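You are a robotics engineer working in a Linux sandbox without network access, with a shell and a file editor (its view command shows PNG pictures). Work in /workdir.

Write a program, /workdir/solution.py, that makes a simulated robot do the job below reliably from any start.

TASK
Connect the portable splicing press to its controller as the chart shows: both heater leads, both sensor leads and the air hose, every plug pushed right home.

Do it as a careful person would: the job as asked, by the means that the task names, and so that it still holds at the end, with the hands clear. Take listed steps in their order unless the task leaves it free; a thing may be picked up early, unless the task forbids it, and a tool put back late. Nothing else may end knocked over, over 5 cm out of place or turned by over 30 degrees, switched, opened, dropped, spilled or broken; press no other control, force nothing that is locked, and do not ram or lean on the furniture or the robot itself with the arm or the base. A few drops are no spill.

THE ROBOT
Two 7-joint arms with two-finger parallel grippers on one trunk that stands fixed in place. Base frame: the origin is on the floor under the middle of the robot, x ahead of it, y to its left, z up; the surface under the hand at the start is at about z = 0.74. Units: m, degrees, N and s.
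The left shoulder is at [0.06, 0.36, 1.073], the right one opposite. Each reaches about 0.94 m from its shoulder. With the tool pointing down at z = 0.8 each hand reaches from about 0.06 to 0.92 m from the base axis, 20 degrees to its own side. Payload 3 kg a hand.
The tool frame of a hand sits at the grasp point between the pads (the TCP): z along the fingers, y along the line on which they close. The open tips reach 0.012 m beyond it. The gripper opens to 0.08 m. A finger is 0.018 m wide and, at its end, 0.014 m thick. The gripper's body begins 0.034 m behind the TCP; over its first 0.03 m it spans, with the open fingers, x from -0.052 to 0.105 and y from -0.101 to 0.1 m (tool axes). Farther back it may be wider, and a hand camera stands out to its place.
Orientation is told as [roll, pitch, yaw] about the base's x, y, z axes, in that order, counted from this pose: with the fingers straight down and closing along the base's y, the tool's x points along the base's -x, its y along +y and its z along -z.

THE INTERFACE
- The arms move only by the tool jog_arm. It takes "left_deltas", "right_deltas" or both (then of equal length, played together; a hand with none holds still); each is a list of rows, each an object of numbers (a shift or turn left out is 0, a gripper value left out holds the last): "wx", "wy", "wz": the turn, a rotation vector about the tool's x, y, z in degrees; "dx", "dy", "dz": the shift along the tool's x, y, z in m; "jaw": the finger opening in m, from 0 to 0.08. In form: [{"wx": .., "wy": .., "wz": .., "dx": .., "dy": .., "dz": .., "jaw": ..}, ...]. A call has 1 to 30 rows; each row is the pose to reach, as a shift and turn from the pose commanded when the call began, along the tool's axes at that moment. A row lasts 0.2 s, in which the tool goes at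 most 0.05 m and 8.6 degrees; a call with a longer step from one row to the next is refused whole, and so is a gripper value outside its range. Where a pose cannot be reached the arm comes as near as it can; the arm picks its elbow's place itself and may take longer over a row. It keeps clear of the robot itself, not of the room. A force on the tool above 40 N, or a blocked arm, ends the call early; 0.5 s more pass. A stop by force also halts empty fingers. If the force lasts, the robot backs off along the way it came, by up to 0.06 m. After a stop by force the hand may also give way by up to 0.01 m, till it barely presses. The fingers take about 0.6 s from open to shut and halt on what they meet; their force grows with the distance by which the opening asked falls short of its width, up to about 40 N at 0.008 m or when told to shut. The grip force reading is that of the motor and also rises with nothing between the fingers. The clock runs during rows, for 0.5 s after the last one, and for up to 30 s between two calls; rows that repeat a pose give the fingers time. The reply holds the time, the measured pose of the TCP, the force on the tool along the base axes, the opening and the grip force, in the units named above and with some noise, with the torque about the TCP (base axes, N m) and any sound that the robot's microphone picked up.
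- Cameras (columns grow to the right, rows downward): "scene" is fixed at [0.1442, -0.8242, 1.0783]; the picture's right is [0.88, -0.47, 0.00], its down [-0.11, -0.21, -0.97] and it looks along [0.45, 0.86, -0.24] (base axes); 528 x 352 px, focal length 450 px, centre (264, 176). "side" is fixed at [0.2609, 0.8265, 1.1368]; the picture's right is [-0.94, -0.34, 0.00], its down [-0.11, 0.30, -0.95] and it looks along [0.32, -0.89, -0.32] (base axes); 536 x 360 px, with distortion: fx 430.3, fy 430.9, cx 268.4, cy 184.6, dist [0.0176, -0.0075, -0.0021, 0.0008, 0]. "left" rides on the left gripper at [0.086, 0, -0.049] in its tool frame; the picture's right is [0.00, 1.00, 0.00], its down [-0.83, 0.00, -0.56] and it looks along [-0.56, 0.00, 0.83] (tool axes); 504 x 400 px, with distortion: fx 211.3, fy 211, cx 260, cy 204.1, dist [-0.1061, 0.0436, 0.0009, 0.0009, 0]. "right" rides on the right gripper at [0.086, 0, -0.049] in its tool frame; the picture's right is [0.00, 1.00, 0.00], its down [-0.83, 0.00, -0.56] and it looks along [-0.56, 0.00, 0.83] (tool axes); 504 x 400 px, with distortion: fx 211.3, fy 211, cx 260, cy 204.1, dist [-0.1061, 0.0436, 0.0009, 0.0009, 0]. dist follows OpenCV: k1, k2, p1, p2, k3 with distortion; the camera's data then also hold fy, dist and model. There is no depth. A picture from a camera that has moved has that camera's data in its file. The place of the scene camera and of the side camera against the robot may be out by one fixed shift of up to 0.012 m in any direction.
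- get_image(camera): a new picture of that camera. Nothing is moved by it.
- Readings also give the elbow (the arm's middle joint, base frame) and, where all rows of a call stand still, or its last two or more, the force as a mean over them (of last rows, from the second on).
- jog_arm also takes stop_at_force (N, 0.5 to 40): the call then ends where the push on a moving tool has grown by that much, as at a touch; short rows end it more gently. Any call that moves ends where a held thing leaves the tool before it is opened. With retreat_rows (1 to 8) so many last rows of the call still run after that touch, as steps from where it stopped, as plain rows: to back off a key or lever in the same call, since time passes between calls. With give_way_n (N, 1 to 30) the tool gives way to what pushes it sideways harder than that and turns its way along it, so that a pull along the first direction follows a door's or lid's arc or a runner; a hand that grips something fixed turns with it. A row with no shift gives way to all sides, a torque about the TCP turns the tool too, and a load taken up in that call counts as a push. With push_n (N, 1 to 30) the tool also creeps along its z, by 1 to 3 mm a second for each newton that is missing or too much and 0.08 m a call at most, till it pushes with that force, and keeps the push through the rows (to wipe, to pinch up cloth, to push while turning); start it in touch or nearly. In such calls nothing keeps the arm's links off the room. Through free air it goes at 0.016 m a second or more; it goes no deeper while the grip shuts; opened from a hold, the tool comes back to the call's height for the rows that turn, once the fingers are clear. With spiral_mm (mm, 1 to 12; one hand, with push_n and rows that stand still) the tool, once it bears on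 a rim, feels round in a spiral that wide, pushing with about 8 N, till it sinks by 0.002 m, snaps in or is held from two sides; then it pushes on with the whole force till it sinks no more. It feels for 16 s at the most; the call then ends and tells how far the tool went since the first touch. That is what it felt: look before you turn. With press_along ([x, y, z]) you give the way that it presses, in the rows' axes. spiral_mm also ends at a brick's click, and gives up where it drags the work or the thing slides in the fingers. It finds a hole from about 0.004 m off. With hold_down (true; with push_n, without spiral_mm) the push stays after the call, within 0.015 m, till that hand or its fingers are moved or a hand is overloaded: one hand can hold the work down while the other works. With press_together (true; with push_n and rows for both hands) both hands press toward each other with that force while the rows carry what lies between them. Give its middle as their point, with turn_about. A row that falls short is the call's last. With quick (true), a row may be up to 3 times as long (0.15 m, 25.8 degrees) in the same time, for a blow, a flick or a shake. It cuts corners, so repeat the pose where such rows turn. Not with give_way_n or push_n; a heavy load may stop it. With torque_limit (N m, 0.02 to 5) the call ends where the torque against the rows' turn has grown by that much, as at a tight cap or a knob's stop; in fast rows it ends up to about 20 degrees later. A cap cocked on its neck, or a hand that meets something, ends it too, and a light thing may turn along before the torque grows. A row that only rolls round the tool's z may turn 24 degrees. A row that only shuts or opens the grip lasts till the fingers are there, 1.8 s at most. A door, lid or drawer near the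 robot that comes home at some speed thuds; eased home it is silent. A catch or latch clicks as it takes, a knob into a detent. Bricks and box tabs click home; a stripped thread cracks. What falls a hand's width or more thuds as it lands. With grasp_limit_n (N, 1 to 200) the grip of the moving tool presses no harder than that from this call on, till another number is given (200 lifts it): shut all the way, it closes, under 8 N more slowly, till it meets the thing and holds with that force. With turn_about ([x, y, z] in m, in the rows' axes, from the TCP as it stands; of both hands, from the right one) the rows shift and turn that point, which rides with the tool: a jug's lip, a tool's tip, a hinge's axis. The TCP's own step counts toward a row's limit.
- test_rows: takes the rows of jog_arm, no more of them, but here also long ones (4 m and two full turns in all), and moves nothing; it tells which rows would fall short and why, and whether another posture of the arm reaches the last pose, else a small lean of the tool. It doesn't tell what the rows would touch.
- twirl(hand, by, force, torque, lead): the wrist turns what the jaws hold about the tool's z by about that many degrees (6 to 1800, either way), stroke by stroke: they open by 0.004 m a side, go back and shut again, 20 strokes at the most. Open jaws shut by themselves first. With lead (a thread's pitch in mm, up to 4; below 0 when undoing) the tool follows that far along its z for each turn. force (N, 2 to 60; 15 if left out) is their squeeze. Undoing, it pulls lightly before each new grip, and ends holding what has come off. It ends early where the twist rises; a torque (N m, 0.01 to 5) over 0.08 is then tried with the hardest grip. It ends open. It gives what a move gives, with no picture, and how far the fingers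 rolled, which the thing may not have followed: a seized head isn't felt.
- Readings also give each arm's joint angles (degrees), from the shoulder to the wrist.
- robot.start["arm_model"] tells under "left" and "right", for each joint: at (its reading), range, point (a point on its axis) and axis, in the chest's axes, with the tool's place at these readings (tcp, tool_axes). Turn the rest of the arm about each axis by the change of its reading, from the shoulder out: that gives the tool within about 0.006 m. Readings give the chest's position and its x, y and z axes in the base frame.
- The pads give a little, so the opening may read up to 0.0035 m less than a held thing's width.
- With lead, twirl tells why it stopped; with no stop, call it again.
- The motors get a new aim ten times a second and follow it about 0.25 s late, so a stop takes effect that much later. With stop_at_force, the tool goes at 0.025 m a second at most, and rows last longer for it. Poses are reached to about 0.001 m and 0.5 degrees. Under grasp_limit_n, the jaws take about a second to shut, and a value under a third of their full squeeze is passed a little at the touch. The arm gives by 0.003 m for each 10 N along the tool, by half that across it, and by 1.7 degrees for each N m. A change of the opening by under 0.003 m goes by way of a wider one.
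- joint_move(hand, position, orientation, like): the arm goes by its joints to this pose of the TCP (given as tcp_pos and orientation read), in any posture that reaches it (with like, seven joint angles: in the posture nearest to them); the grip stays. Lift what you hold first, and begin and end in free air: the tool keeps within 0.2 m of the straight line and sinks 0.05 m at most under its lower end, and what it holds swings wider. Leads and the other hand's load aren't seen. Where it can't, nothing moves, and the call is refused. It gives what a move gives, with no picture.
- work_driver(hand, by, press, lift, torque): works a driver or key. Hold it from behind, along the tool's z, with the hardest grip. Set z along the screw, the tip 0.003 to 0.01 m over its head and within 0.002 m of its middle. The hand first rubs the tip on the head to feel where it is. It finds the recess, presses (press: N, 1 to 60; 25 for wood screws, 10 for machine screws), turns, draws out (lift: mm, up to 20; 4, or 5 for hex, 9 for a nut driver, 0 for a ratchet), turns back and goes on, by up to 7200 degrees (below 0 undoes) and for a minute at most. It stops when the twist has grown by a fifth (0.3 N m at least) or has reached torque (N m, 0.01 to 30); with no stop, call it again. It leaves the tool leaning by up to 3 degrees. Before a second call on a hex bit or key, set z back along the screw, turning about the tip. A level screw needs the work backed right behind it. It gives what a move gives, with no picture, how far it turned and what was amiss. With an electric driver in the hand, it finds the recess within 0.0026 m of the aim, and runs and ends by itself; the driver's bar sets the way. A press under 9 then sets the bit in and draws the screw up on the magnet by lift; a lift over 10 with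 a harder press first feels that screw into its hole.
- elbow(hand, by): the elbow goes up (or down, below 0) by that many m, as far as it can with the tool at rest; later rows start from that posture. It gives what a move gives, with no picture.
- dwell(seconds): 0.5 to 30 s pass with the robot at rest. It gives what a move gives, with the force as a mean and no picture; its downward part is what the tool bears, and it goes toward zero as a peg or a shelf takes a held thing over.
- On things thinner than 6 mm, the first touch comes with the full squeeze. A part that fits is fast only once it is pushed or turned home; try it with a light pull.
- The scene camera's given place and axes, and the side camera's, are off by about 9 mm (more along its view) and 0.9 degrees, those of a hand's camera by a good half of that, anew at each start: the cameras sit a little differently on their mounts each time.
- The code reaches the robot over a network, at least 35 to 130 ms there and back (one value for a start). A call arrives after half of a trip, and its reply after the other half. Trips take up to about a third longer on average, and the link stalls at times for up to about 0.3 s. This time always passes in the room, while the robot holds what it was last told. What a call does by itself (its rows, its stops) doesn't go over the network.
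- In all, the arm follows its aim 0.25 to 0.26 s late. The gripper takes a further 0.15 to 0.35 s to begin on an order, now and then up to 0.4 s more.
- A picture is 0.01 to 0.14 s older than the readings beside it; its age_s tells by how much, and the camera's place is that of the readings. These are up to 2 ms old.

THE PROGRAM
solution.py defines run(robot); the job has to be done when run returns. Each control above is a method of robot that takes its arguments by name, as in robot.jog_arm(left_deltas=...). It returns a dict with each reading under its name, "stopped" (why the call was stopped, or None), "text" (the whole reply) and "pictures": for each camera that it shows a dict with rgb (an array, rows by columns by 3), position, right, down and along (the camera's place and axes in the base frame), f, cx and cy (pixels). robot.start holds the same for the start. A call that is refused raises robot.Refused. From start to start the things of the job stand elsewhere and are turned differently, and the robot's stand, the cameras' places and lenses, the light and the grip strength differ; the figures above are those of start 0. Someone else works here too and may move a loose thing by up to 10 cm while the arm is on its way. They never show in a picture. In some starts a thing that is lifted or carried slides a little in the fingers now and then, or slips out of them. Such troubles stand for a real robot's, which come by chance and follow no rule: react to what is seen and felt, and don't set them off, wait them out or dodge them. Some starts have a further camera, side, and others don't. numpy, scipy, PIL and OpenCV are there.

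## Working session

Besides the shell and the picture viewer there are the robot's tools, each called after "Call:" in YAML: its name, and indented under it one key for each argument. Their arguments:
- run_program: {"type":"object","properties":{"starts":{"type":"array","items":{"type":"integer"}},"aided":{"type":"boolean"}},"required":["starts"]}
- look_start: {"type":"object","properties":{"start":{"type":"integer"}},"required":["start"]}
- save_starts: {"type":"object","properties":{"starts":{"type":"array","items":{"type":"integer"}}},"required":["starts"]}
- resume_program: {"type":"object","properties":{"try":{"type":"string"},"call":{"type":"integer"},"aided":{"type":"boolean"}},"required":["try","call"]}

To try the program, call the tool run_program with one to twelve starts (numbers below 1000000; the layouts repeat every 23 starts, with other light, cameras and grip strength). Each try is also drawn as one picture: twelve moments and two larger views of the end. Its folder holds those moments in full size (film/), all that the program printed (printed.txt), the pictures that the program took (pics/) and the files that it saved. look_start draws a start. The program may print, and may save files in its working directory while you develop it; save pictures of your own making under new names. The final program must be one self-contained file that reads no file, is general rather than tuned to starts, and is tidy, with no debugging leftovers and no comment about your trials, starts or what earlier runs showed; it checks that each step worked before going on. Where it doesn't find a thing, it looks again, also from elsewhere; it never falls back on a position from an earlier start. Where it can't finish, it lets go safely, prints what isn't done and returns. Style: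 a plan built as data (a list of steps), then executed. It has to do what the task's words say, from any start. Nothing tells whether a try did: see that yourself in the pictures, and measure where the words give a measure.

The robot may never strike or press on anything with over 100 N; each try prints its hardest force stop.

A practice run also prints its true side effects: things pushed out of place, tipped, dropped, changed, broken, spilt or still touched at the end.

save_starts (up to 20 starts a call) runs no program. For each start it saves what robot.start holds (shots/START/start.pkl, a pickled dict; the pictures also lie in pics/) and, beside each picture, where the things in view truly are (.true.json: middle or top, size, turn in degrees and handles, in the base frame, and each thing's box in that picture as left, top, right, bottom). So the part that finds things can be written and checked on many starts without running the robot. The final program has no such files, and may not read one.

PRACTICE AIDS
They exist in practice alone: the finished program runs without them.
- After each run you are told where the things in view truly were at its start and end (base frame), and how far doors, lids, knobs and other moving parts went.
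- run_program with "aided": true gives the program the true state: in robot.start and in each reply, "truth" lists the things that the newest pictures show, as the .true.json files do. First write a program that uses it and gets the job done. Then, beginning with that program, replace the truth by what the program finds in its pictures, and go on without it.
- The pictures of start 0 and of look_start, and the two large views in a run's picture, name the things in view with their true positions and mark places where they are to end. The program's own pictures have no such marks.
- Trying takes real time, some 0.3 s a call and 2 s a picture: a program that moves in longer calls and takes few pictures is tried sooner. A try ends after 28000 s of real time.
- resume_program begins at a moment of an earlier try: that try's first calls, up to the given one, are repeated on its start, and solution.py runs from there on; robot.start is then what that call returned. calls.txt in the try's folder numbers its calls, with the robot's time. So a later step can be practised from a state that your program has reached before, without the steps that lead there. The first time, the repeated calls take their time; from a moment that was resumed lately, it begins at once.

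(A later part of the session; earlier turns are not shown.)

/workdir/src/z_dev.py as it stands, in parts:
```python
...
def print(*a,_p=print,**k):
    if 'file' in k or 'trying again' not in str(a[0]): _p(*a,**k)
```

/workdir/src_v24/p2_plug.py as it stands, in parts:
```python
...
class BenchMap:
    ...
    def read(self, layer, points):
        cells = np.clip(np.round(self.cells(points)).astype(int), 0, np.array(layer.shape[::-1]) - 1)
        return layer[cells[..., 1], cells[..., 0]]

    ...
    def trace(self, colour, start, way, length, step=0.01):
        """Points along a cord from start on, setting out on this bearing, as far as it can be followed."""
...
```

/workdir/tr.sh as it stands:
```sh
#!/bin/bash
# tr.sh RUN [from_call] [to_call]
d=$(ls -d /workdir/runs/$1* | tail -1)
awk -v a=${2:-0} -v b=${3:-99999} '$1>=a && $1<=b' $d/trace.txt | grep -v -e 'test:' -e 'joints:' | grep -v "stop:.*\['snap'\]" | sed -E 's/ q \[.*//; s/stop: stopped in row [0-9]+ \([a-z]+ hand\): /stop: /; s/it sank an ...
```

```bash
cd /workdir && cat src/p4_plan.py
```

```text
# ---------------------------------------------------------------- planning

ROOMY = 0.02
DEEP, SHALLOW = 0.0054, 0.0027


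class Space:
    """The machines and plugs that a hand has to keep clear of; stub is how much of a seated plug's cord counts too."""

    def __init__(self, machines, seated, loose=(), stub=0.0):
        self.machines, self.seated, self.loose, self.stub = machines, seated, loose, stub
        self.bench = float(np.mean([machine.origin[2] for machine in machines] or [BENCH_Z]))
        self.boxes = [box for machine in machines for box in machine.boxes()]
        balls = [np.c_[box.corners(), np.zeros(8)] for box in self.boxes]
        for plug in (*seated, *loose):
            lead = plug.lead
            balls.append(np.c_[plug.at(np.linspace(-0.5, 0.5, 4) * (lead.barrel - lead.radius)), np.full(4, lead.radius)])
            balls.append(np.c_[[plug.tip, plug.tail], np.full(2, 0.005)])
        balls += [np.c_[np.linspace(plug.tail, plug.tail - stub * plug.axis, 4), np.full(4, 0.005)] for plug in seated]
        self.balls = np.vstack([(0, 0, 0, 0), *balls])

    def including(self, loose):
        return Space(self.machines, self.seated, loose, self.stub)

    def with_cords(self):
        return Space(self.machines, self.seated, self.loose, 0.04)

    def clearance(self, pose, jaw, held=None):
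        boxes, points = hand_shape(int(round(jaw * 1000)))
        if held is not None:
            points = np.vstack([points, held.world(outline((-0.01, -0.01, -0.01), (0.01, 0.01, PIN)))])
        points = pose.world(points)
        near = box_gaps(pose.local(self.balls[:, :3])[:, None], boxes[:, 0], boxes[:, 1]).min(axis=1) - self.balls[:, 3]
        return float(min([near.min()] + [box.gap(points).min() for box in self.boxes]))

    def floor_under(self, point):
        under = np.r_[point[:2], self.bench + 0.01]
        return max([self.bench] + [box.corners()[:, 2].max() for box in self.boxes if box.gap(under) < 0])

    def headroom(self, pose, jaw):
        """Height of the hand's lowest point over the bench."""
        return float(pose.world(hand_shape(int(round(jaw * 1000)))[1])[:, 2].min() - self.bench)

    def route(self, start, goal, jaw, held=None, floor=0.0):
        """The quickest clear way, as a list of (pose, whether it is tight there), at least as high as floor."""
        ends = [start, goal]
        least = min([ROOMY / 2] + [self.clearance(pose, jaw, held) - 0.001 for pose in ends])
        lowest = min([0.03] + [self.headroom(pose, jaw) - 0.002 for pose in ends])
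        ways = [ends] if floor <= min(pose.position[2] for pose in ends) else []
        level = max(start.position[2], goal.position[2], floor)
        for rise, *backs in product((0, 0.04, 0.08, 0.13, 0.19), (0, 0.06, 0.12), (0, 0.06, 0.12)):
            ways.append([start, *(end.raised_to(level + rise).shifted([-back, 0, 0]) for end, back in zip(ends, backs)), goal])
        ways = [[step for a, b in zip(way, way[1:]) for step in a.steps_to(b, 0.015, 7.5)] for way in ways]
        best, best_cost, corded = None, np.inf, self.with_cords()
        for steps in sorted(ways, key=len):
            cost, tight = len(steps), []
            for pose in steps:
                tight.append(corded.clearance(pose, jaw, held) < ROOMY)
                blocked = self.headroom(pose, jaw) < lowest or (tight[-1] and self.clearance(pose, jaw, held) < least)
                cost += np.inf if blocked else 8 * tight[-1]
                if cost >= best_cost:
                    break
            else:
                best, best_cost = list(zip(steps, tight)), cost
        if best is None:
            raise Trouble("there is no clear way for the hand")
        return best


@dataclass
class Grip:
    """A way to take hold of a lead; tips is the fingertips' height over the bench, radius that of the part
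    between them, and aligned is how the plug lies once the fingers have shut. With a stroke, the shut fingers
    make that move over the bench instead and take along what lies in their way."""
    pose: Pose
    jaw: float
    facing: float
    tips: float
    aligned: Plug
    radius: float
    cost: float
    firm: bool = False
    stroke: np.ndarray = None

    @property
    def on_cord(self):
        return self.radius < self.aligned.lead.radius


def jaw_for(radius, skew, margin):
    slant = np.radians(min(abs(skew), 80))
    return min(OPEN, 2 * (radius / np.cos(slant) + 0.014 * np.tan(slant)) + margin)


def grip_on(plug, point, axis, radius, facing, lean, margin, bite, bench):
    """The grip round a point of a lead that runs along axis there, with the fingertips this bite under the point."""
    frame, skew = tool_frame(facing, lean), wrapped(facing - bearing(axis), 180)
    tilt = np.radians(lean)
    tips = max(point[2] - bite - bench, 0.0008)
    rise = bench + tips + 0.012 * np.cos(tilt) + 0.009 * abs(np.sin(tilt)) - point[2]
    position = point + rise * UP - min(rise, 0.007) * np.tan(tilt) * heading(facing)
    way = turn(UP * skew) @ axis
    aligned = Plug(plug.colour, point + way * ((plug.middle - point) @ axis), way)
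    strain = max(abs(wrapped(facing)) - 95, 0) / 30
    return Grip(Pose(position, frame), jaw_for(radius, skew, margin), facing, tips, aligned, radius,
                (skew / 40) ** 2 + strain + 0.3 * (margin < 0.01))


def clutter(grip, top, others):
    """The risk, from 0 to about 1.5, that the fingers land on another lead or pinch it too."""
    ground = plane_grid(np.r_[grip.pose.position[:2], top.corner[2]], heading(grip.facing), heading(grip.facing + 90),
                        26, int((grip.jaw + 0.029) / 0.001), 0.001)
    heights = top.read(others, ground)
    area = np.clip((heights[heights > 0] - grip.tips) / 0.003 + 0.1, 0.04, 1).sum()
    return float(min(area / 50, 1) + area / 600)


def room_for(grip, space):
    gaps = [space.clearance(grip.pose.shifted(UP * rise), grip.jaw) for rise in (0, 0.03)]
    if grip.stroke is not None:
        gaps += [space.including(()).clearance(grip.pose.shifted(grip.stroke * part), 0) for part in (0.5, 1)]
    return min(gaps)


def fits(grips, space):
    return any(room_for(grip, space) > 0.004 for grip in grips)


def repeats(grip, earlier):
    if grip.stroke is not None and earlier.stroke is not None:
        return unit(grip.stroke) @ unit(earlier.stroke) > 0.7
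    return grip.pose.near(earlier.pose, 0.03, 20) and abs(grip.tips - earlier.tips) < 0.001


def ranked(grips, space, top, others, tried):
    """Those grips for which there is room, the best first. The more has been tried, the better a firm one is."""
    usable, corded = [], space.with_cords()
    for grip in grips:
        gap = room_for(grip, space)
        if gap > 0.004:
            again = 1.5 * sum(repeats(grip, earlier) for earlier in tried)
            squeeze = max(0.015 - gap, 0) * 60 + 2 * (corded.clearance(grip.pose, grip.jaw) < 0)
            risk = 7 * clutter(grip, top, others) - 0.4 * len(tried) if grip.firm else 3 * clutter(grip, top, others)
            usable.append(replace(grip, cost=grip.cost + squeeze + again + risk))
    return sorted(usable, key=lambda grip: grip.cost)


def firm_grips(plug, machine, lean, bench, skews=(0, -10, 10, -20, 20, -30, 30)):
    """Grips with which this plug can go into the machine; a shallow one stays above cords beside the barrel."""
    lean += np.sign(lean) * min(np.degrees(np.arcsin(plug.axis[2])), 0)
    if machine.name == "press":
        point, facing = plug.at(plug.lead.barrel / 2 - 0.0085 - 0.44 * plug.lead.barrel), bearing(plug.axis)
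    else:
        point, facing = plug.at(plug.lead.barrel / 2 - 0.016), bearing(-plug.axis)
    grips = []
    for skew, (bite, cost), margin in product(skews, ((DEEP, 0), (SHALLOW, 0.3)), (0.013, 0.008)):
        grip = grip_on(plug, point, plug.axis, plug.lead.radius, facing + skew, lean, margin, bite, bench)
        grips.append(replace(grip, firm=True, cost=grip.cost + cost))
    return grips


def cord_places(plug, top, arched):
    """Points of the plug's cord, each with its direction towards the plug and a cost. The fingers could
    catch in the leads that are arched, those with both ends seated, which may also run just outside the map."""
    arches = np.any([top.masks[colour] & (colour in arched) for colour in CHART], axis=0)
    arches[[0, -1]] = arches[:, [0, -1]] = bool(arched)
    arches = distance_from(arches, top.pitch)
    for line in top.cords(plug.colour):
        for before, point, after in zip(line[:-2:2], line[1:-1:2], line[2::2]):
            way, far = unit(after - before), distance(point, plug.tail)
            if far > 0.015:
                yield (np.r_[point[:2], top.bench + plug.lead.cord_radius], way * np.sign(way @ (plug.middle - point)),
                       15 * far + 100 * max(0.05 - top.read(arches, point), 0))


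def loose_grips(plug, top, on_cord=()):
    """Grips on the barrel, on the pin or at these places on the cord that are good enough to move the plug elsewhere.
    A slant of about 65 degrees would let the barrel slip; squeezing it end to end is a last resort."""
    lead, places = plug.lead, []
    if plug.seen:
        places += [(plug.middle, plug.axis, lead.radius, (0, 15, 30, 42, 52), lead.radius - 0.0015, 2.0),
                   (plug.middle, plug.axis, lead.radius, (0, 15, 30), SHALLOW, 2.4),
                   (plug.at(lead.barrel / 2 + 0.0125), plug.axis, lead.pin_radius, (0, 15, 30), SHALLOW, 2.7),
                   (plug.middle, plug.axis, lead.radius, (78, 90), lead.radius - 0.0015, 7.0)]
    places += [(point, axis, lead.cord_radius, (0, 20, 40), lead.cord_radius, 3 + cost) for point, axis, cost in on_cord]
    grips = []
    for point, axis, radius, skews, bite, cost in places:
        facings = {round(wrapped(bearing(axis) + skew * way + back)) for skew in skews for way in (1, -1) for back in (0, 180)}
        for facing, lean in product(sorted(facings), (0, 18, 30, -30)):
            if -95 <= facing <= 120:
                grip = grip_on(plug, point, axis, radius, facing, lean, 0.011, bite, top.bench)
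                grips.append(replace(grip, cost=cost + 0.8 * grip.cost + abs(lean) / 100 + (grip.jaw == OPEN)))
    return grips


def aloft_grips(plug, bench):
    """Grips on a plug that is off the bench, across its axis and the deeper the better."""
    grips = []
    for facing, lean, short in product(range(-90, 121, 15), (0, 20, 40, -25), (0.003, 0.007, 0.0105)):
        frame = tool_frame(facing, lean)
        _, across, along = abs(plug.axis @ frame)
        skew, way = np.degrees(np.arcsin(min(across, 1))), heading(facing + 180 * (heading(facing) @ plug.axis < 0.2))
        if skew < 46:
            grips.append(Grip(Pose(plug.middle - short * frame[:, 2], frame), jaw_for(plug.lead.radius, skew, 0.015), facing,
                              plug.middle[2] - bench, replace(plug, axis=way), plug.lead.radius,
                              (skew / 40) ** 2 + 2 * along ** 4 + 100 * short))
    return grips


def rakes(plug, space, on_cord):
    """Ways to draw a lead that lies close along a machine's front, or on the controller, out into the open."""
    lead, found = plug.lead, []
    places = [(plug.at(-0.004), plug.axis, lead.radius, 4.0)] * plug.seen
    places += [(point, axis, lead.cord_radius, 5 + cost) for point, axis, cost in on_cord]
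    for (point, axis, radius, cost), machine in product(places, space.machines):
        low, high = BLOCKS[machine.name][0]
        x, y, _ = machine.pose.local(point)
        depth, floor = low[0] - x, space.floor_under(point)
        tips = max(radius - 0.004, 0.0012) if floor == space.bench else floor - space.bench + 0.0055
        if not (-0.1 < depth < 0.075 and abs(y) < high[1] + 0.04 and abs(axis @ heading(machine.yaw)) < 0.7
                and 0 < point[2] - floor < 0.02):
            continue
        for slew, lean, past in product((0, 12, -12, 30, -30), (20, 30), (1.6, 1.1, 0.6)):
            facing, stroke = machine.yaw + slew, max(0.07 - depth, 0.03) + past * radius
            corner = Pose(np.r_[point[:2], space.bench + tips] + past * radius * heading(facing), tool_frame(facing, lean))
            found.append(Grip(Pose(corner.world([-0.009, 0, -0.012]), corner.frame), 0.0, facing, tips, plug, radius,
                              cost + (slew / 30) ** 2 + lean / 100 + (1.6 - past) / 2, stroke=-stroke * heading(facing)))
    return found


def sweeps(plug, space, top, others):
    """Ways to push leads that lie close beside the barrel away from it, from beyond its pin or behind its boot."""
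    def crowd(middle, away):
        patch = plane_grid(middle, plug.axis, away, 26, 28, 0.001)
        return {colour for colour, mask in top.masks.items() if np.count_nonzero(top.read(others, patch) * top.read(mask, patch)) > 30}

    found, ground = [], np.r_[plug.middle[:2], top.corner[2]]
    beyond, behind = plug.lead.barrel / 2 + PIN, -plug.lead.barrel / 2 - BOOT
    spots = [*product((beyond + 0.019, beyond + 0.035), (0, -0.008, -0.016)), (behind - 0.016, 0.014), (behind - 0.035, 0.014)]
    for side, (along, aside), reach in product((90, -90), spots, (0.04, 0.026)):
        away = heading(bearing(plug.axis) + side)
        line, facing = ground + along * heading(bearing(plug.axis)), wrapped(bearing(away), 180)
        pose = Pose(np.r_[line[:2], top.bench + 0.0138] + aside * away, tool_frame(facing, 0))
        stroke = (reach - min(aside, 0)) * away
        if (crowd(ground + (plug.lead.radius + 0.012) * away, away) & crowd(line + (aside + 0.02) * away, away)
                and min(box.gap(pose.position + stroke) for box in space.boxes) > 0.05):
            found.append(Grip(pose, 0.0, facing, 0.0018, plug, 0.0, 0.8 + 8 * abs(along) - 10 * reach, stroke=stroke))
    return found


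def with_sweeps(grips, plug, space, top, others, tried):
    """The ranked grips, and among them the sweeps, each priced with the best grip that it would make way for."""
    def unswept(points):
        return np.all([(points - plug.middle) @ sweep.stroke < 0 for sweep in clearing], axis=0)

    found = ranked(grips, space, top, others, tried)
    clearing = [sweep for sweep in ranked(sweeps(plug, space, top, others), space, top, others, tried)
                if clutter(sweep, top, others) < 0.4]
    if clearing:
        cells = top.spots(np.indices(others.shape)[::-1].transpose(1, 2, 0), 0.0035)
        staying = [other for other in space.loose if unswept(other.middle) or (other.middle - plug.middle) @ plug.axis < 0.015]
        for grip in ranked(grips, space.including(staying), top, others * unswept(cells), tried)[:1]:
            found += [replace(sweep, cost=sweep.cost + grip.cost) for sweep in clearing]
    return sorted(found, key=lambda grip: grip.cost)


def seatings(space, machine, colour, held):
    """Tool poses that have the held plug home in its socket, with their clearances; the best first."""
    found = []
    for roll in range(-45, 46, 5):
        pose, jaw = machine.home(colour, roll).carrying(held), 2 * CHART[colour].radius + 0.008
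        gap = min(space.clearance(pose.shifted(-back * machine.inward), jaw) for back in (0, 0.02, 0.04))
        found.append((pose, min(gap, space.headroom(pose, jaw)), roll))
    return [(pose, gap) for pose, gap, roll in sorted(found, key=lambda f: abs(f[2]) * 1e-4 - min(f[1], 0.012))]


def lean_for(space, machine, colour):
    """The fingers' lean with which the hand has most room at this socket."""
    def room(lean):
        plug = Plug(colour, UP * (space.bench + CHART[colour].radius), heading(0))
        grip = firm_grips(plug, machine, lean, space.bench)[0]
        return min(seatings(space, machine, colour, grip.pose.sees(grip.aligned.pose))[0][1], 0.008)

    return 30 if machine.name == "press" else max((-39, -35, -31, -27), key=room)


def resting_places(top, plug, machine, anchor, trailing):
    """Free places on the bench where this plug could lie, the best first; anchor is where its other end is fast,
    trailing how far it hangs from the hand.
    A good place neither drags the cord along, nor bows it, nor lays it across others."""
    outward, found = OUTWARD[machine.name], []
    free = distance_from((top.others(plug) > 0) | ~top.seen, top.pitch)
    inland = distance_from(~top.top, top.pitch)
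    cord = top.cord_from(plug, 0.2)
    root = cord[-1] - heading(90 * outward) * (0.2 - 0.01 * len(cord))
    foreign = [mask for colour, mask in top.masks.items() if colour != plug.colour]
    front = min(low[0] for low, _ in BLOCKS[machine.name])
    for depth, side, slew in product(np.arange(min(0.04 + 0.6 * trailing, 0.15), 0.28, 0.01), np.arange(-0.06, 0.31, 0.02), (0, 15, 30, 45)):
        middle = machine.pose.world([front - depth, side * outward, plug.lead.radius])
        laid = Plug(plug.colour, middle, heading(machine.yaw + 90 * outward - slew))
        line = laid.at(np.linspace(-0.035, 0.025, 7))
        room = top.read(free, line).min()
        if room < 0.012 or top.read(inland, line).min() < 0.05 or (anchor is not None and distance(anchor, middle) > CORD - 0.03):
            continue
        crossed = sum(top.read(mask, np.linspace(laid.tail, root, 100)[:70]).sum() > 1 for mask in foreign)
        pull = distance(middle, root) - distance(plug.middle, root)
        strain = max(-pull, 0) * 20 + max(pull, 0) * (12 if anchor is None else -3)
        bend = abs(wrapped(bearing(laid.axis) - bearing(middle - root)))
        found.append((8 * distance(middle, plug.middle) + strain + 80 * max(0.033 - room, 0) + 0.5 * crossed + bend / 150, laid))
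    return [laid for _, laid in sorted(found, key=lambda f: f[0])]
```

View /workdir/runs/024_start72/film.png

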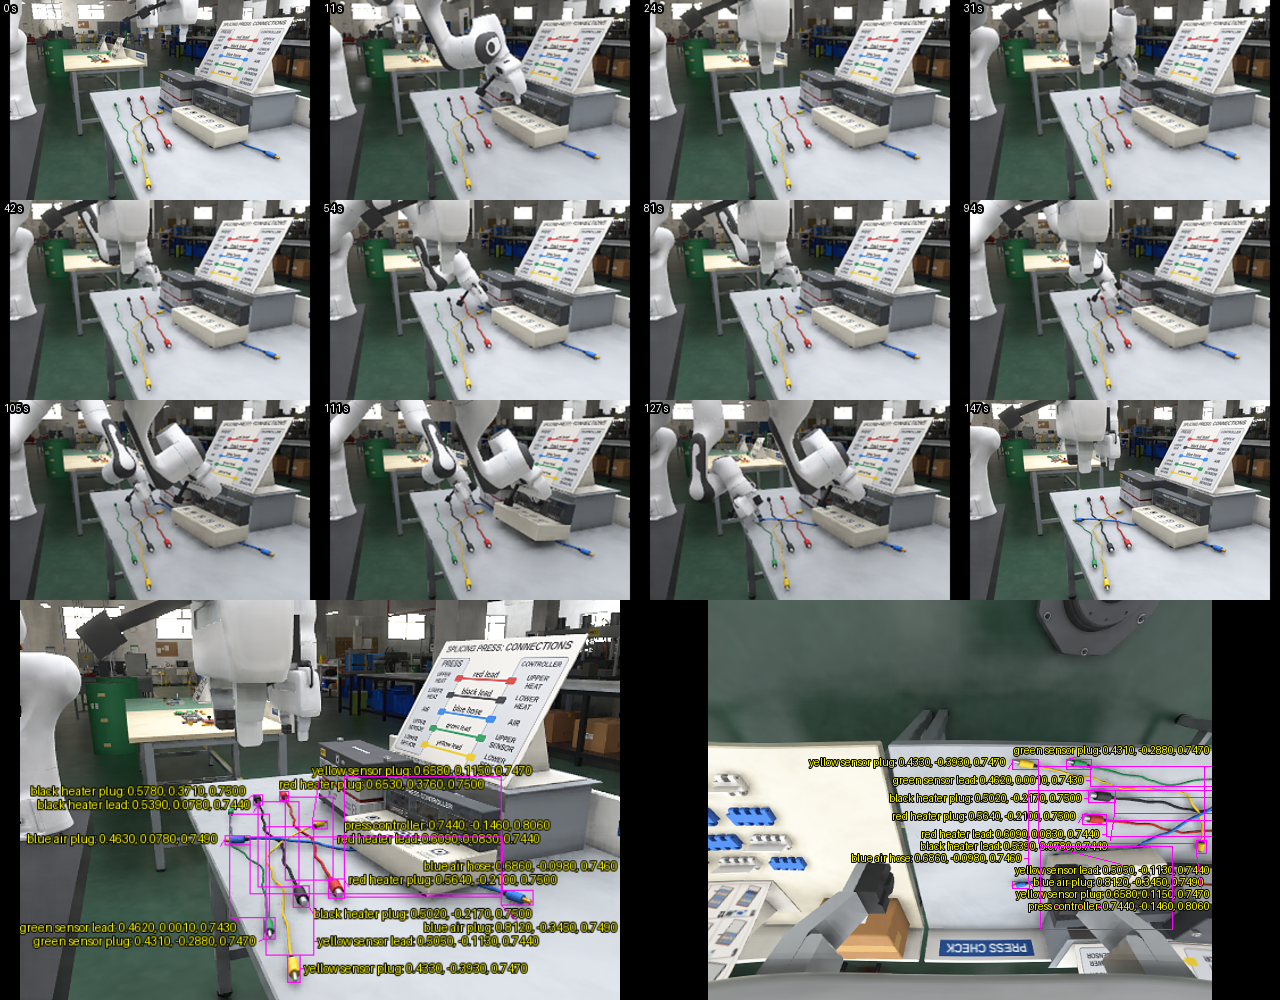

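```bash
cd /workdir && cat runs/024_start72/trace.txt | cut -c1-200 | tail -20; grep -h "joints:" runs/02[34]*/trace.txt | awk '{print $4}' | sort | uniq -c; grep -h "joints:" runs/024*/trace.txt | cut -c1-200 | head -30; cat src/base.py
```

```text
   0    0.0 STEP 0 survey controller
  10   13.4 STEP 1 survey press
  22   30.8 STEP 2 calibrate
  22   30.8 STEP 3 free_leads
  24   35.3    joints: left [68.0, 22.0, -34.0, 106.0, 15.0, 56.0, 27.0] -> [37.0, 19.0, -1.0, 107.0, 0.0, 54.0, 37.0] 1.8s
  25   35.3   caught press blue
  36   44.3   grip blue [0.69, 0.179] 103 RAKE r8.0 t4 face -2 skew 75 lean 30 jaw 0 cost 5.3 [(90, 0)]
  41   54.2    stop: stopped in row 5 (left hand): the force on the tool changed by as much as was asked; the commanded pose now li [] [0.6977, 0.1743, 0.7698] [-0.1, 0.0, 0.0]
  43   58.6   raked [0.659, 0.176, 0.81]
  45   74.0   caught press blue
  46   74.0    test: left hand would fall short: row 2 (row 2: the arm is stretched; short by 0.004 m and 0.0 degrees; no clear posture reaches the last pose from here)
  57   83.5   grip blue [0.677, 0.177] 109  r8.0 t2 face -29 skew 42 lean 30 jaw 57 cost 3.6 [(90, 0)]
  65   98.6   picked firm=False w 14.5 [12.7, 1.3, 2.0]
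  70  108.9    stop: stopped in row 7 (right hand): the force on the tool changed by as much as was asked; the commanded pose now l [] [0.7595, -0.1434, 0.8616] [-1.7, 0.6, -1.8]
  71  111.2   tipped right [-16.0, -1.0, 3.0] [0.035, 0.005, -0.002]
  74  125.8    stop: stopped in row 4 (left hand): the force on the tool changed by as much as was asked; the commanded pose now li [] [0.4606, 0.0795, 0.7596] [0.4, 0.1, 1.3]
  80  147.1   TROUBLE look_down joint_move was refused: it found no way there; nothing moved
  80  147.1 FAILED joint_move was refused: it found no way there; nothing moved
  80  147.1 END
    126 left
    126 right
  24   35.0    joints: left [61.0, 29.0, -30.0, 96.0, 16.0, 60.0, 26.0] -> [33.0, 25.0, 3.0, 97.0, -1.0, 58.0, 36.0] 1.8s
  90  181.5    joints: left [87.0, -16.0, -70.0, 139.0, -21.0, 48.0, 32.0] -> [10.0, -6.0, 7.0, 140.0, 1.0, 46.0, 16.0] 3.0s
 113  227.7    joints: left [59.0, -8.0, -43.0, 140.0, -8.0, 46.0, 22.0] -> [11.0, -6.0, 6.0, 140.0, 1.0, 46.0, 16.0] 2.3s
 139  286.6    joints: left [43.0, -6.0, -26.0, 140.0, -4.0, 46.0, 20.0] -> [11.0, -6.0, 6.0, 140.0, 1.0, 46.0, 17.0] 1.8s
 168  347.0    joints: left [60.0, -8.0, -44.0, 140.0, -8.0, 46.0, 23.0] -> [10.0, -6.0, 7.0, 140.0, 1.0, 46.0, 16.0] 2.3s
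 194  397.6    joints: left [-69.0, -43.0, 81.0, 136.0, 49.0, 63.0, -18.0] -> [9.0, -6.0, 8.0, 140.0, 1.0, 46.0, 16.0] 3.0s
 220  448.6    joints: left [54.0, -7.0, -37.0, 140.0, -6.0, 46.0, 21.0] -> [10.0, -6.0, 7.0, 140.0, 1.0, 46.0, 16.0] 2.2s
 249  520.0    joints: left [-146.0, 62.0, 130.0, 153.0, -43.0, 81.0, 13.0] -> [-26.0, -39.0, 1.0, 156.0, 0.0, 63.0, -25.0] 5.4s
 314  662.2    joints: right [-80.0, 39.0, 97.0, 134.0, -46.0, 61.0, 45.0] -> [4.0, -4.0, 8.0, 137.0, 1.0, 46.0, 11.0] 4.0s
 334  700.7    joints: right [-66.0, -16.0, 77.0, 137.0, 21.0, 49.0, -4.0] -> [7.0, -4.0, 5.0, 137.0, 1.0, 46.0, 11.0] 2.9s
 350  738.9    joints: right [125.0, 9.0, -113.0, 137.0, 11.0, 47.0, 4.0] -> [17.0, -4.0, -5.0, 137.0, -0.0, 46.0, 12.0] 4.4s
 370  777.5    joints: right [-34.0, -5.0, 45.0, 137.0, 5.0, 47.0, 8.0] -> [5.0, -4.0, 7.0, 137.0, 0.0, 46.0, 12.0] 2.1s
 414  870.3    joints: right [74.0, -8.0, -62.0, 137.0, -9.0, 47.0, 19.0] -> [11.0, -4.0, 1.0, 137.0, 0.0, 46.0, 12.0] 2.7s
 441  929.6    joints: right [-78.0, 48.0, 97.0, 133.0, -54.0, 67.0, 50.0] -> [5.0, -4.0, 7.0, 138.0, 1.0, 46.0, 11.0] 3.9s
 472  993.9    joints: right [139.0, 6.0, -127.0, 137.0, 7.0, 46.0, 7.0] -> [16.0, -4.0, -4.0, 137.0, -0.0, 46.0, 12.0] 4.5s
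 511 1055.8    joints: right [95.0, 36.0, -82.0, 122.0, 41.0, 61.0, -10.0] -> [19.0, 6.0, 0.0, 124.0, -0.0, 49.0, 19.0] 3.1s
  24   35.4    joints: left [79.0, 20.0, -52.0, 115.0, 20.0, 54.0, 16.0] -> [28.0, 12.0, 1.0, 116.0, -0.0, 51.0, 30.0] 2.4s
 131  262.0    joints: left [15.0, 24.0, -28.0, 110.0, -126.0, -33.0, 118.0] -> [-4.0, -4.0, -2.0, 138.0, 0.0, 46.0, -6.0] 4.0s
 152  303.1    joints: left [-58.0, -8.0, 52.0, 138.0, 8.0, 47.0, -11.0] -> [-9.0, -5.0, 4.0, 138.0, 0.0, 46.0, -5.0] 2.2s
 232  446.2    joints: left [72.0, -20.0, -77.0, 138.0, -26.0, 50.0, 14.0] -> [-6.0, -5.0, 1.0, 138.0, 0.0, 46.0, -6.0] 3.1s
 259  507.8    joints: left [-146.0, 63.0, 130.0, 153.0, -44.0, 82.0, 14.0] -> [-26.0, -39.0, 1.0, 156.0, 0.0, 63.0, -26.0] 5.3s
 321  627.3    joints: right [-65.0, 30.0, 91.0, 130.0, -37.0, 56.0, 48.0] -> [6.0, 0.0, 16.0, 133.0, -0.0, 47.0, 22.0] 3.2s
 347  687.6    joints: right [-66.0, 26.0, 90.0, 131.0, -33.0, 54.0, 45.0] -> [5.0, 0.0, 16.0, 133.0, 0.0, 47.0, 22.0] 3.5s
 370  735.4    joints: right [110.0, 18.0, -90.0, 132.0, 23.0, 51.0, 5.0] -> [30.0, 0.0, -8.0, 133.0, 0.0, 47.0, 22.0] 3.6s
 398  793.0    joints: right [68.0, 0.0, -46.0, 133.0, 0.0, 47.0, 22.0] -> [68.0, 0.0, -46.0, 133.0, 0.0, 47.0, 22.0] 2.3s
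 424  850.6    joints: right [110.0, 20.0, -90.0, 132.0, 26.0, 51.0, 3.0] -> [26.0, 0.0, -4.0, 133.0, 0.0, 47.0, 22.0] 3.6s
 455  907.8    joints: right [78.0, 17.0, -52.0, 118.0, 17.0, 52.0, 17.0] -> [26.0, 11.0, 2.0, 119.0, -0.0, 51.0, 28.0] 2.3s
  24   34.2    joints: left [54.0, 32.0, -32.0, 92.0, 18.0, 61.0, 17.0] -> [27.0, 28.0, 1.0, 93.0, -1.0, 59.0, 28.0] 1.7s
 115  239.5    joints: left [-49.0, 6.0, 49.0, 128.0, -5.0, 48.0, 3.0] -> [-4.0, 4.0, 3.0, 128.0, 0.0, 48.0, -1.0] 2.2s
 144  294.2    joints: left [-76.0, 16.0, 77.0, 128.0, -20.0, 50.0, 13.0] -> [-2.0, 4.0, 1.0, 128.0, -0.0, 48.0, -1.0] 2.9s
import time, pickle
import numpy as np, cv2
from scipy.spatial.transform import Rotation as Rot
R0=np.diag([-1.,1.,-1.])
def rv(v): return Rot.from_rotvec(np.asarray(v,float),degrees=True).as_matrix()
def vr(R): return Rot.from_matrix(R).as_rotvec(degrees=True)
def from_rpy(o): return Rot.from_euler('xyz',o,degrees=True).as_matrix()@R0
def to_rpy(R): return Rot.from_matrix(R@R0).as_euler('xyz',degrees=True)
def unit(v): v=np.asarray(v,float); return v/np.linalg.norm(v)
def frame(z,x):
    z=unit(z); x=unit(np.asarray(x,float)-np.dot(x,z)*z); return np.column_stack([x,np.cross(z,x),z])
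class Kin:
    def __init__(s,start,side):
        m=start['arm_model'][side]; o=np.array(start['chest position'])
        s.at=np.array(m['at']); s.lo,s.hi=np.array(m['range']).T
        s.pt=np.array(m['point'])+o; s.ax=np.array([unit(a) for a in m['axis']])
        s.p=np.array(m['tcp'])+o; s.R=Rot.from_matrix(np.array(m['tool_axes']).T).as_matrix()
    def fk(s,q):
        Rs=Rot.from_rotvec(s.ax*np.radians(np.asarray(q)-s.at)[:,None]).as_matrix()
        R=np.eye(3); t=np.zeros(3); P=np.empty((7,3)); A=np.empty((7,3))
        for i in range(7):
            P[i]=R@s.pt[i]+t; A[i]=R@s.ax[i]
            t=t+R@(s.pt[i]-Rs[i]@s.pt[i]); R=R@Rs[i]
        return R@s.p+t,R@s.R,P,A
    def ik(s,p,R,q,margin=3,it=100,center=0.0):
        q=np.array(q,float); mid=(s.lo+s.hi)/2; half=(s.hi-s.lo)/2
        for k in range(it):
            a,B,P,A=s.fk(q)
            e=np.r_[p-a,0.3*np.radians(vr(R@B.T))]
            if np.linalg.norm(e)<2e-4 and (center==0 or k>it*0.7): break
            J=np.vstack([np.cross(A,a-P).T,0.3*A.T])
            u=(q-mid)/half
            w=np.ones(7)
            for _ in range(2):
                Jw=J*w; Ji=Jw.T@np.linalg.inv(Jw@Jw.T+1e-4*np.eye(6))
                dq=w*(Ji@e)
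                if center and k<it*0.7: dq+=w*((np.eye(7)-Ji@Jw)@(-center*u**7))
                n=q+np.degrees(dq); w=np.where((n>s.hi-margin)&(dq>0)&(q>s.hi-margin-1)|(n<s.lo+margin)&(dq<0)&(q<s.lo+margin+1),0,w)
            dq=np.degrees(dq); dq*=min(1,15/max(1e-9,abs(dq).max()))
            q=np.clip(q+dq,s.lo+margin,s.hi-margin)
        return q,np.linalg.norm(e)
class Bot:
    def __init__(s,robot):
        s.r=robot; s.last=robot.start; s.n=0; s.log=[]
        s.kin={h:Kin(robot.start,h) for h in('left','right')} if 'arm_model' in robot.start else None
    def pose(s,h): return np.array(s.last[h+'_tcp_pos']),from_rpy(s.last[h+'_orientation'])
    def q(s,h): return np.array(s.last[h+'_joint angles'])
    def call(s,name,**k):
        t=time.time(); r=getattr(s.r,name)(**k)
        if 'left_tcp_pos' in r: s.last=r
        s.dt=time.time()-t
        return r
    def say(s,tag,h):
        r=s.last
        print(tag,'t',r['time'],'dt %.1f'%s.dt,r[h+'_tcp_pos'],r[h+'_orientation'],'F',r[h+'_ft_force'],'w',r[h+'_gripper_width'],'q',r[h+'_joint angles'],'stop',r['stopped'],list(r.get('pictures',{})))
    def rows(s,h,p,R,jaw=None,step=0.045,turn=8):
        a,A=s.pose(h); d=A.T@(np.asarray(p)-a); w=vr(A.T@R)
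        n=int(max(1,np.ceil(np.linalg.norm(d)/step),np.ceil(np.linalg.norm(w)/turn)))
        out=[]
        for i in range(1,n+1):
            r=dict(zip(('dx','dy','dz','wx','wy','wz'),map(float,np.r_[d,w]*i/n)))
            if jaw is not None: r['jaw']=jaw
            out.append(r)
        return out
    def move(s,h,p,R=None,jaw=None,step=0.045,turn=8,**k):
        if R is None: R=s.pose(h)[1]
        while True:
            rows=s.rows(h,p,R,jaw,step,turn)
            r=s.call('jog_arm',**{h+'_deltas':rows[:30]},**k)
            if len(rows)<=30 or r['stopped']: return r
    def jm(s,h,p,R,like=None):
        k={} if like is None else {'like':[float(x) for x in like]}
        return s.call('joint_move',hand=h,position=[float(x) for x in p],orientation=[float(x) for x in to_rpy(R)],**k)
    def snap(s,cam,tag):
        t=time.time(); r=s.r.get_image(camera=cam)
        s.log.append((tag,cam,r['pictures'][cam],{k:v for k,v in s.last.items() if k!='pictures'}))
        return r
    def dump(s): pickle.dump(s.log,open('log.pkl','wb'))
CAM_T=np.array([0.086,0,-0.049]); CAM_R=frame([-0.5624,0,0.8269],[0,1,0])
def look_pose(eye,at,down):
    z=unit(np.asarray(at,float)-eye); y=unit(np.asarray(down,float)-np.dot(down,z)*z)
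    R=np.column_stack([np.cross(y,z),y,z])@CAM_R.T
    return np.asarray(eye)-R@CAM_T,R
def grasp(pin,up,th,side):
    pin=unit(pin); up=unit(up); t=np.radians(th)
    z=pin*np.sin(t)-up*np.cos(t); return frame(z,side*(pin*np.cos(t)+up*np.sin(t)))
Z=np.array([0,0,1.])
def settle(b,h,p,R,n=3,tol=0.0004):
    for i in range(n):
        if np.linalg.norm(b.pose(h)[0]-p)<tol: break
        rows=b.rows(h,p,R); b.call('jog_arm',**{h+'_deltas':rows+rows[-1:]})
    return ((b.pose(h)[0]-p)*1e3).round(1)
def tr(b,name,near):
    T=[t for t in b.r.get_image(camera='side')['truth'] if t['name'].startswith(name) and 'plug' in t['name']]
    t=min(T,key=lambda t:np.linalg.norm(np.array(t['centre'])-near)); return t['centre'],t['yaw'],t['tilt']
def extra(r): 
    return [l for l in r['text'].split('\n') if not l.startswith(('left_','right_','chest','time','left joints','right joints'))]
```

```bash
cd /workdir && ./tr.sh 024_start73 255 680 | cut -c1-170
```

```text
256 lined spare 33
259 mouth up/lat/fwd [0.0,-0.0,-0.0] tilt 90
260 insert True [-0.6,-0.0,1.0] w 18.3
262 STEP 9 connect controller red
273 grip red [0.64,-0.093] -77 SWEEP 13 r0.0 t2 face 13 skew -90 lean 0 jaw 0 cost 4.0 [(90,0)]
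278 raked [0.69,-0.129,0.793]
287 grip red [0.633,-0.091] -82 r6.5 t7 face -52 skew 30 lean 0 jaw 42 cost 3.4 [(90,0)]
293 picked firm=False w 10.0 [12.8,0.3,9.7]
297 laid [0.638,-0.121] face -52
306 grip red [0.616,-0.089] -80 PITCH 7 z1 r6.5 t12 face -65 skew 15 lean -30 jaw 32 cost 3.6 [(93,1)]
313 TROUBLE pick the fingers missed the red plug
322 ALOFT None
329 grip red [0.616,-0.084] -85 PITCH 5 z2 SWEEP -175 r0.0 t2 face 5 skew -90 lean 0 jaw 0 cost 4.9 [(93,1)]
334 stop: the force on the tool passed its limit at 40 N (the readings are from after the [] [0.6222,-0.1497,0.7525] [0.3,-0.1,0.9]
336 raked [0.581,-0.153,0.793]
345 grip red [0.616,-0.084] -85 r3.5 t1 face -89 skew -4 lean 0 jaw 18 cost 8.0 [(93,1)]
350 stop: touch [] [0.6128,-0.0337,0.7589] [-0.4,0.6,3.2]
350 TROUBLE pick the fingers did not get down round the red plug
360 ALOFT red [0.617,-0.088] -90 PITCH -50 z15
361 grip red [0.617,-0.088] -90 PITCH -50 z15 r10.0 t25 face 45 skew -45 lean 20 jaw 52 cost 2.4 [(94,1)]
368 TROUBLE pick the fingers missed the red plug
378 grip red [0.614,-0.086] -87 PITCH 7 z1 r6.5 t12 face -57 skew 30 lean -30 jaw 42 cost 5.5 [(93,1)]
385 TROUBLE pick the fingers missed the red plug
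395 grip red [0.612,-0.085] -89 PITCH 6 z1 r6.5 t11 face -59 skew 30 lean -30 jaw 42 cost 5.6 [(93,1)]
402 TROUBLE pick the fingers missed the red plug
411 ALOFT red [0.61,-0.083] -90 PITCH -50 z16
412 grip red [0.61,-0.083] -90 PITCH -50 z16 r10.0 t26 face 30 skew -60 lean 40 jaw 58 cost 2.2 [(93,1)]
419 TROUBLE pick the fingers missed the red plug
429 grip red [0.617,-0.063] -80 SWEEP 10 r0.0 t2 face 10 skew -90 lean 0 jaw 0 cost -1.2 [(92,0)]
436 raked [0.666,-0.105,0.793]
445 grip red [0.617,-0.064] -84 PITCH 7 z1 firm r10.0 t8 face 76 skew -20 lean -39 jaw 39 cost -1.9 [(93,1)]
452 picked firm=True w 17.9 [10.3,-0.0,23.4]
453 lifted up/lat/fwd [-1.0,-0.0,1.0] tilt 92
456 lined spare 12
461 mouth up/lat/fwd [-0.0,-1.0,2.0] tilt 3
462 insert True [0.7,0.9,-1.8] w 18.0
464 STEP 10 connect controller black
473 grip black [0.561,-0.183] -90 firm r10.0 t5 face 90 skew 0 lean -39 jaw 33 cost 0.0 [(90,0)]
480 picked firm=True w 18.3 [11.7,0.6,20.4]
481 lifted up/lat/fwd [-0.0,-1.0,-0.0] tilt 90
483 lined spare 24
488 mouth up/lat/fwd [-0.0,-0.0,-0.0] tilt 0
489 insert True [0.7,1.0,-0.7] w 18.3
491 STEP 11 connect controller blue
500 grip blue [0.712,-0.128] -114 PITCH -19 z3 r4.5 t1 face 36 skew -30 lean 18 jaw 38 cost 3.4 [(71,4)]
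506 TROUBLE pick the fingers missed the blue plug
516 ALOFT None
523 grip blue [0.721,-0.126] -113 PITCH -1 z3 r4.5 t8 face 37 skew -30 lean 30 jaw 38 cost 3.7 [(65,6)]
530 TROUBLE pick the fingers missed the blue plug
540 grip blue [0.722,-0.126] -112 PITCH -2 z3 r8.0 t5 face 26 skew -42 lean 30 jaw 58 cost 4.1 [(65,6)]
547 picked firm=False w 14.7 [13.8,0.2,3.1]
551 stop: touch [] [0.6147,-0.1906,0.7594] [-0.4,0.7,0.3]
553 laid [0.615,-0.191] face 64
563 grip blue [0.668,-0.142] -129 r8.0 t2 face 51 skew -0 lean 0 jaw 27 cost 2.0 [(90,0)]
570 picked firm=False w 14.7 [14.0,0.2,5.8]
576 laid [0.616,-0.191] face 65
585 grip blue [0.664,-0.14] -130 firm r8.0 t5 face 20 skew -30 lean -39 jaw 48 cost 1.9 [(90,0)]
593 picked firm=True w 14.4 [9.2,-1.6,22.2]
594 lifted up/lat/fwd [0.0,1.0,4.0] tilt 89
597 lined spare 22
602 mouth up/lat/fwd [1.0,1.0,4.0] tilt 2
603 insert True [-1.1,0.9,-4.0] w 14.3
605 STEP 12 connect controller green
614 grip green [0.593,-0.095] -76 firm r7.0 t2 face 94 skew -10 lean -39 jaw 32 cost 0.1 [(90,0)]
620 picked firm=True w 12.8 [12.3,0.1,21.6]
621 lifted up/lat/fwd [1.0,-1.0,1.0] tilt 91
623 lined spare 16
626 mouth up/lat/fwd [1.0,-0.0,1.0] tilt 3
627 insert True [0.1,2.6,-1.3] w 12.7
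629 STEP 13 connect controller yellow
639 grip yellow [0.774,-0.287] -73 r7.0 t2 face 92 skew -15 lean 18 jaw 33 cost 2.3 [(90,0)]
646 picked firm=False w 12.5 [13.1,1.3,3.8]
652 laid [0.689,-0.349] face 64
661 grip yellow [0.691,-0.338] -90 firm r7.0 t2 face 90 skew 0 lean -39 jaw 27 cost -0.1 [(90,0)]
666 picked firm=True w 12.8 [10.7,1.7,21.2]
667 lifted up/lat/fwd [-1.0,-2.0,-1.0] tilt 90
669 lined spare 13
674 mouth up/lat/fwd [-0.0,-1.0,-0.0] tilt 1
675 insert True [1.8,1.1,-0.2] w 12.8
677 STEP 14 inspect controller
679 seated 10
679 STEP 15 inspect press
```

```bash
cd /workdir && ./tr.sh 024_start94 20 110 | cut -c1-170; ./tr.sh 024_start94 170 330 | cut -c1-170
```

```text
22 STEP 2 calibrate
22 STEP 3 free_leads
28 STEP 4 connect press yellow
45 ALOFT yellow [0.642,0.139] -21 PITCH 6 z13
45 TROUBLE choose_grip there is no room to grip the yellow plug
62 ALOFT yellow [0.64,0.376] -90 PITCH -3 z140
62 TROUBLE choose_grip there is no room to grip the yellow plug
80 grip yellow [0.637,0.146] -15 r2.2 t1 face -5 skew 10 lean 18 jaw 16 cost 3.5 [(99,16)]
85 picked firm=False w 3.1 [-55.3,0.1,31.5]
92 laid [0.497,0.164] face 91
102 grip yellow [0.504,0.217] 71 firm r7.0 t2 face 71 skew 0 lean 30 jaw 27 cost -0.4 [(90,0)]
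109 picked firm=True w 12.8 [-16.4,-0.8,19.9]
110 lifted up/lat/fwd [1.0,-1.0,-1.0] tilt 90
172 mouth up/lat/fwd [0.0,-1.0,-1.0] tilt 90
173 insert True [-1.6,-2.0,2.8] w 18.5
175 STEP 7 connect press blue
185 grip blue [0.574,0.389] 90 RAKE r8.0 t4 face -11 skew 79 lean 30 jaw 0 cost 4.7 [(90,0)]
193 raked [0.546,0.391,0.797]
203 grip blue [0.529,0.394] 100 r8.0 t2 face -80 skew 0 lean 18 jaw 27 cost 6.2 [(90,0)]
209 stop: touch [] [0.528,0.3955,0.7587] [-0.1,0.8,0.0]
211 picked firm=False w 19.1 [14.8,0.7,6.8]
217 laid [0.425,0.354] face -89
227 grip blue [0.428,0.359] 117 r3.5 t1 face -68 skew -5 lean 0 jaw 18 cost 3.9 [(90,0)]
232 stop: touch [] [0.4656,0.2809,0.7571] [-0.8,1.3,2.4]
232 TROUBLE pick the fingers did not get down round the blue plug
244 ALOFT None
251 grip blue [0.426,0.358] 118 r3.5 t1 face 111 skew -7 lean 0 jaw 18 cost 4.4 [(90,0)]
258 picked firm=False w 5.1 [-102.3,-0.8,9.6]
262 stop: touch [] [0.4311,0.2941,0.7583] [0.3,-0.3,-0.6]
264 laid [0.431,0.294] face 62
273 grip blue [0.427,0.385] 91 SWEEP -179 r0.0 t2 face 1 skew 90 lean 0 jaw 0 cost 0.7 [(88,1)]
280 raked [0.385,0.431,0.793]
290 grip blue [0.426,0.386] 90 firm r8.0 t5 face 90 skew 0 lean 30 jaw 24 cost 2.1 [(87,1)]
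294 picked firm=True w 14.4 [-15.8,-1.1,22.8]
295 lifted up/lat/fwd [0.0,-1.0,1.0] tilt 88
297 lined spare 23
302 mouth up/lat/fwd [1.0,-1.0,1.0] tilt 88
303 insert True [-1.4,-2.1,0.8] w 14.4
305 STEP 8 connect press red
317 grip red [0.371,0.412] 122 firm r10.0 t5 face 102 skew -20 lean 30 jaw 44 cost 0.5 [(90,0)]
324 picked firm=True w 18.5 [-19.0,0.2,23.1]
325 lifted up/lat/fwd [0.0,1.0,3.0] tilt 90
328 lined spare 104
```

```bash
cd /workdir && python - <<'E'
import glob,re
for f in sorted(glob.glob('runs/02[34]_*/trace.txt')):
    L=open(f).read().split('\n')
    for i,l in enumerate(L):
        if ' grip ' in l and re.search(r' r(6\.5|4\.5|3\.2) ',l):
            nx=next((m for m in L[i+1:] if 'picked' in m or 'TROUBLE' in m),'')
            print(f[5:17].replace('_start',' ').strip('/t'),re.sub(r'\[[-\d., ]*\]','',l[:4]+l[18:],1)[:110],'=>',nx[14:50])
E
```

```text
024 100  324 black  -103  r6.5 t7 face 47 skew -30 lean 30 jaw 42 cost 4.3 [(90, 0)] => TROUBLE pick the fingers missed the 
024 100  360 black  -87  r6.5 t7 face 63 skew -30 lean 30 jaw 42 cost 5.9 [(90, 0)] => TROUBLE pick the fingers missed the 
024 100  378 black  -93  r6.5 t7 face -93 skew -0 lean 0 jaw 24 cost 3.0 [(90, 0)] => picked firm=False w 10.4 [12.7, -0.2
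024 44  139 blue  105  r4.5 t5 face -75 skew 0 lean 0 jaw 20 cost 2.7 [(88, 0)] => picked firm=False w 7.0 [-12.5, 0.1,
024 50  152 blue  98  r4.5 t5 face 98 skew -0 lean -30 jaw 20 cost 6.6 [(90, 0)] => picked firm=False w 7.4 [7.2, 0.0, 1
024 50  179 blue  96  r4.5 t5 face -84 skew 0 lean 0 jaw 20 cost 2.7 [(88, 0)] => picked firm=False w 7.0 [-12.4, 0.1,
024 50  254 red  -78  r6.5 t7 face -78 skew 0 lean 0 jaw 24 cost 3.2 [(92, 1)] => picked firm=False w 10.8 [12.8, -0.0
024 50  272 red  -78 PITCH 4 z1  r6.5 t11 face -78 skew 0 lean 0 jaw 24 cost 3.2 [(95, 2)] => picked firm=False w 10.9 [11.8, 0.6,
024 50  292 red  -77 PITCH 6 z1  r6.5 t11 face 103 skew -0 lean 0 jaw 24 cost 3.5 [(95, 1)] => picked firm=False w 10.8 [-12.5, -0.
024 50  311 red  -78 PITCH 5 z-0  r6.5 t10 face -78 skew -0 lean -30 jaw 24 cost 3.5 [(95, 1)] => TROUBLE pick the fingers missed the 
024 50  335 red  -77  r6.5 t7 face -77 skew 0 lean -30 jaw 24 cost 3.6 [(95, 2)] => picked firm=False w 10.8 [7.4, 0.4, 
024 70  331 blue  -99  r4.5 t5 face 66 skew -15 lean 30 jaw 28 cost 3.2 [(90, 0)] => TROUBLE pick the fingers missed the 
024 70  357 blue  -102  r4.5 t5 face 48 skew -30 lean 18 jaw 38 cost 3.3 [(90, 0)] => TROUBLE pick the fingers missed the 
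024 73  107 blue  105 PITCH 5 z1  r4.5 t9 face -45 skew 30 lean 18 jaw 38 cost 4.2 [(90, 0)] => TROUBLE pick the fingers missed the 
024 73  178 blue  100  r4.5 t5 face -80 skew -0 lean 18 jaw 20 cost 6.4 [(90, 0)] => picked firm=False w 6.9 [-10.9, -0.6
024 73  287 red  -82  r6.5 t7 face -52 skew 30 lean 0 jaw 42 cost 3.4 [(90, 0)] => picked firm=False w 10.0 [12.8, 0.3,
024 73  306 red  -80 PITCH 7 z1  r6.5 t12 face -65 skew 15 lean -30 jaw 32 cost 3.6 [(93, 1)] => TROUBLE pick the fingers missed the 
024 73  378 red  -87 PITCH 7 z1  r6.5 t12 face -57 skew 30 lean -30 jaw 42 cost 5.5 [(93, 1)] => TROUBLE pick the fingers missed the 
024 73  395 red  -89 PITCH 6 z1  r6.5 t11 face -59 skew 30 lean -30 jaw 42 cost 5.6 [(93, 1)] => TROUBLE pick the fingers missed the 
024 73  500 blue  -114 PITCH -19 z3  r4.5 t1 face 36 skew -30 lean 18 jaw 38 cost 3.4 [(71, 4)] => TROUBLE pick the fingers missed the 
024 73  523 blue  -113 PITCH -1 z3  r4.5 t8 face 37 skew -30 lean 30 jaw 38 cost 3.7 [(65, 6)] => TROUBLE pick the fingers missed the 
024 81  146 blue  90  r4.5 t5 face -60 skew 30 lean 30 jaw 38 cost 3.9 [(90, 0)] => TROUBLE pick the fingers missed the 
024 85   84 yellow  91  r3.2 t4 face -89 skew -0 lean 0 jaw 18 cost 3.2 [(90, 0)] => picked firm=False w 4.4 [-12.2, 0.1,
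024 88   82 green  106  r3.2 t4 face -59 skew 15 lean 0 jaw 25 cost 3.1 [(90, 0)] => picked firm=False w 4.8 [-11.6, 0.1,
024 88  297 blue  -80  r4.5 t5 face 85 skew -15 lean 18 jaw 28 cost 3.0 [(90, 0)] => TROUBLE pick the fingers missed the 
024 88  322 blue  -86  r4.5 t5 face 64 skew -30 lean 18 jaw 37 cost 3.3 [(90, 0)] => TROUBLE pick the fingers missed the 
024 91   55 yellow  64  r3.2 t4 face 79 skew 15 lean -30 jaw 25 cost 3.5 [(90, 0)] => TROUBLE pick the fingers missed the 
024 91   81 yellow  64  r3.2 t4 face -86 skew 30 lean 18 jaw 35 cost 3.9 [(90, 0)] => TROUBLE pick the fingers missed the 
024 94  526 green  -90  r3.2 t4 face 75 skew -15 lean 0 jaw 25 cost 2.9 [(90, 0)] => picked firm=False w 4.7 [-12.8, -1.1<stdin>:7: DeprecationWarning: 'count' is passed as positional argument
```

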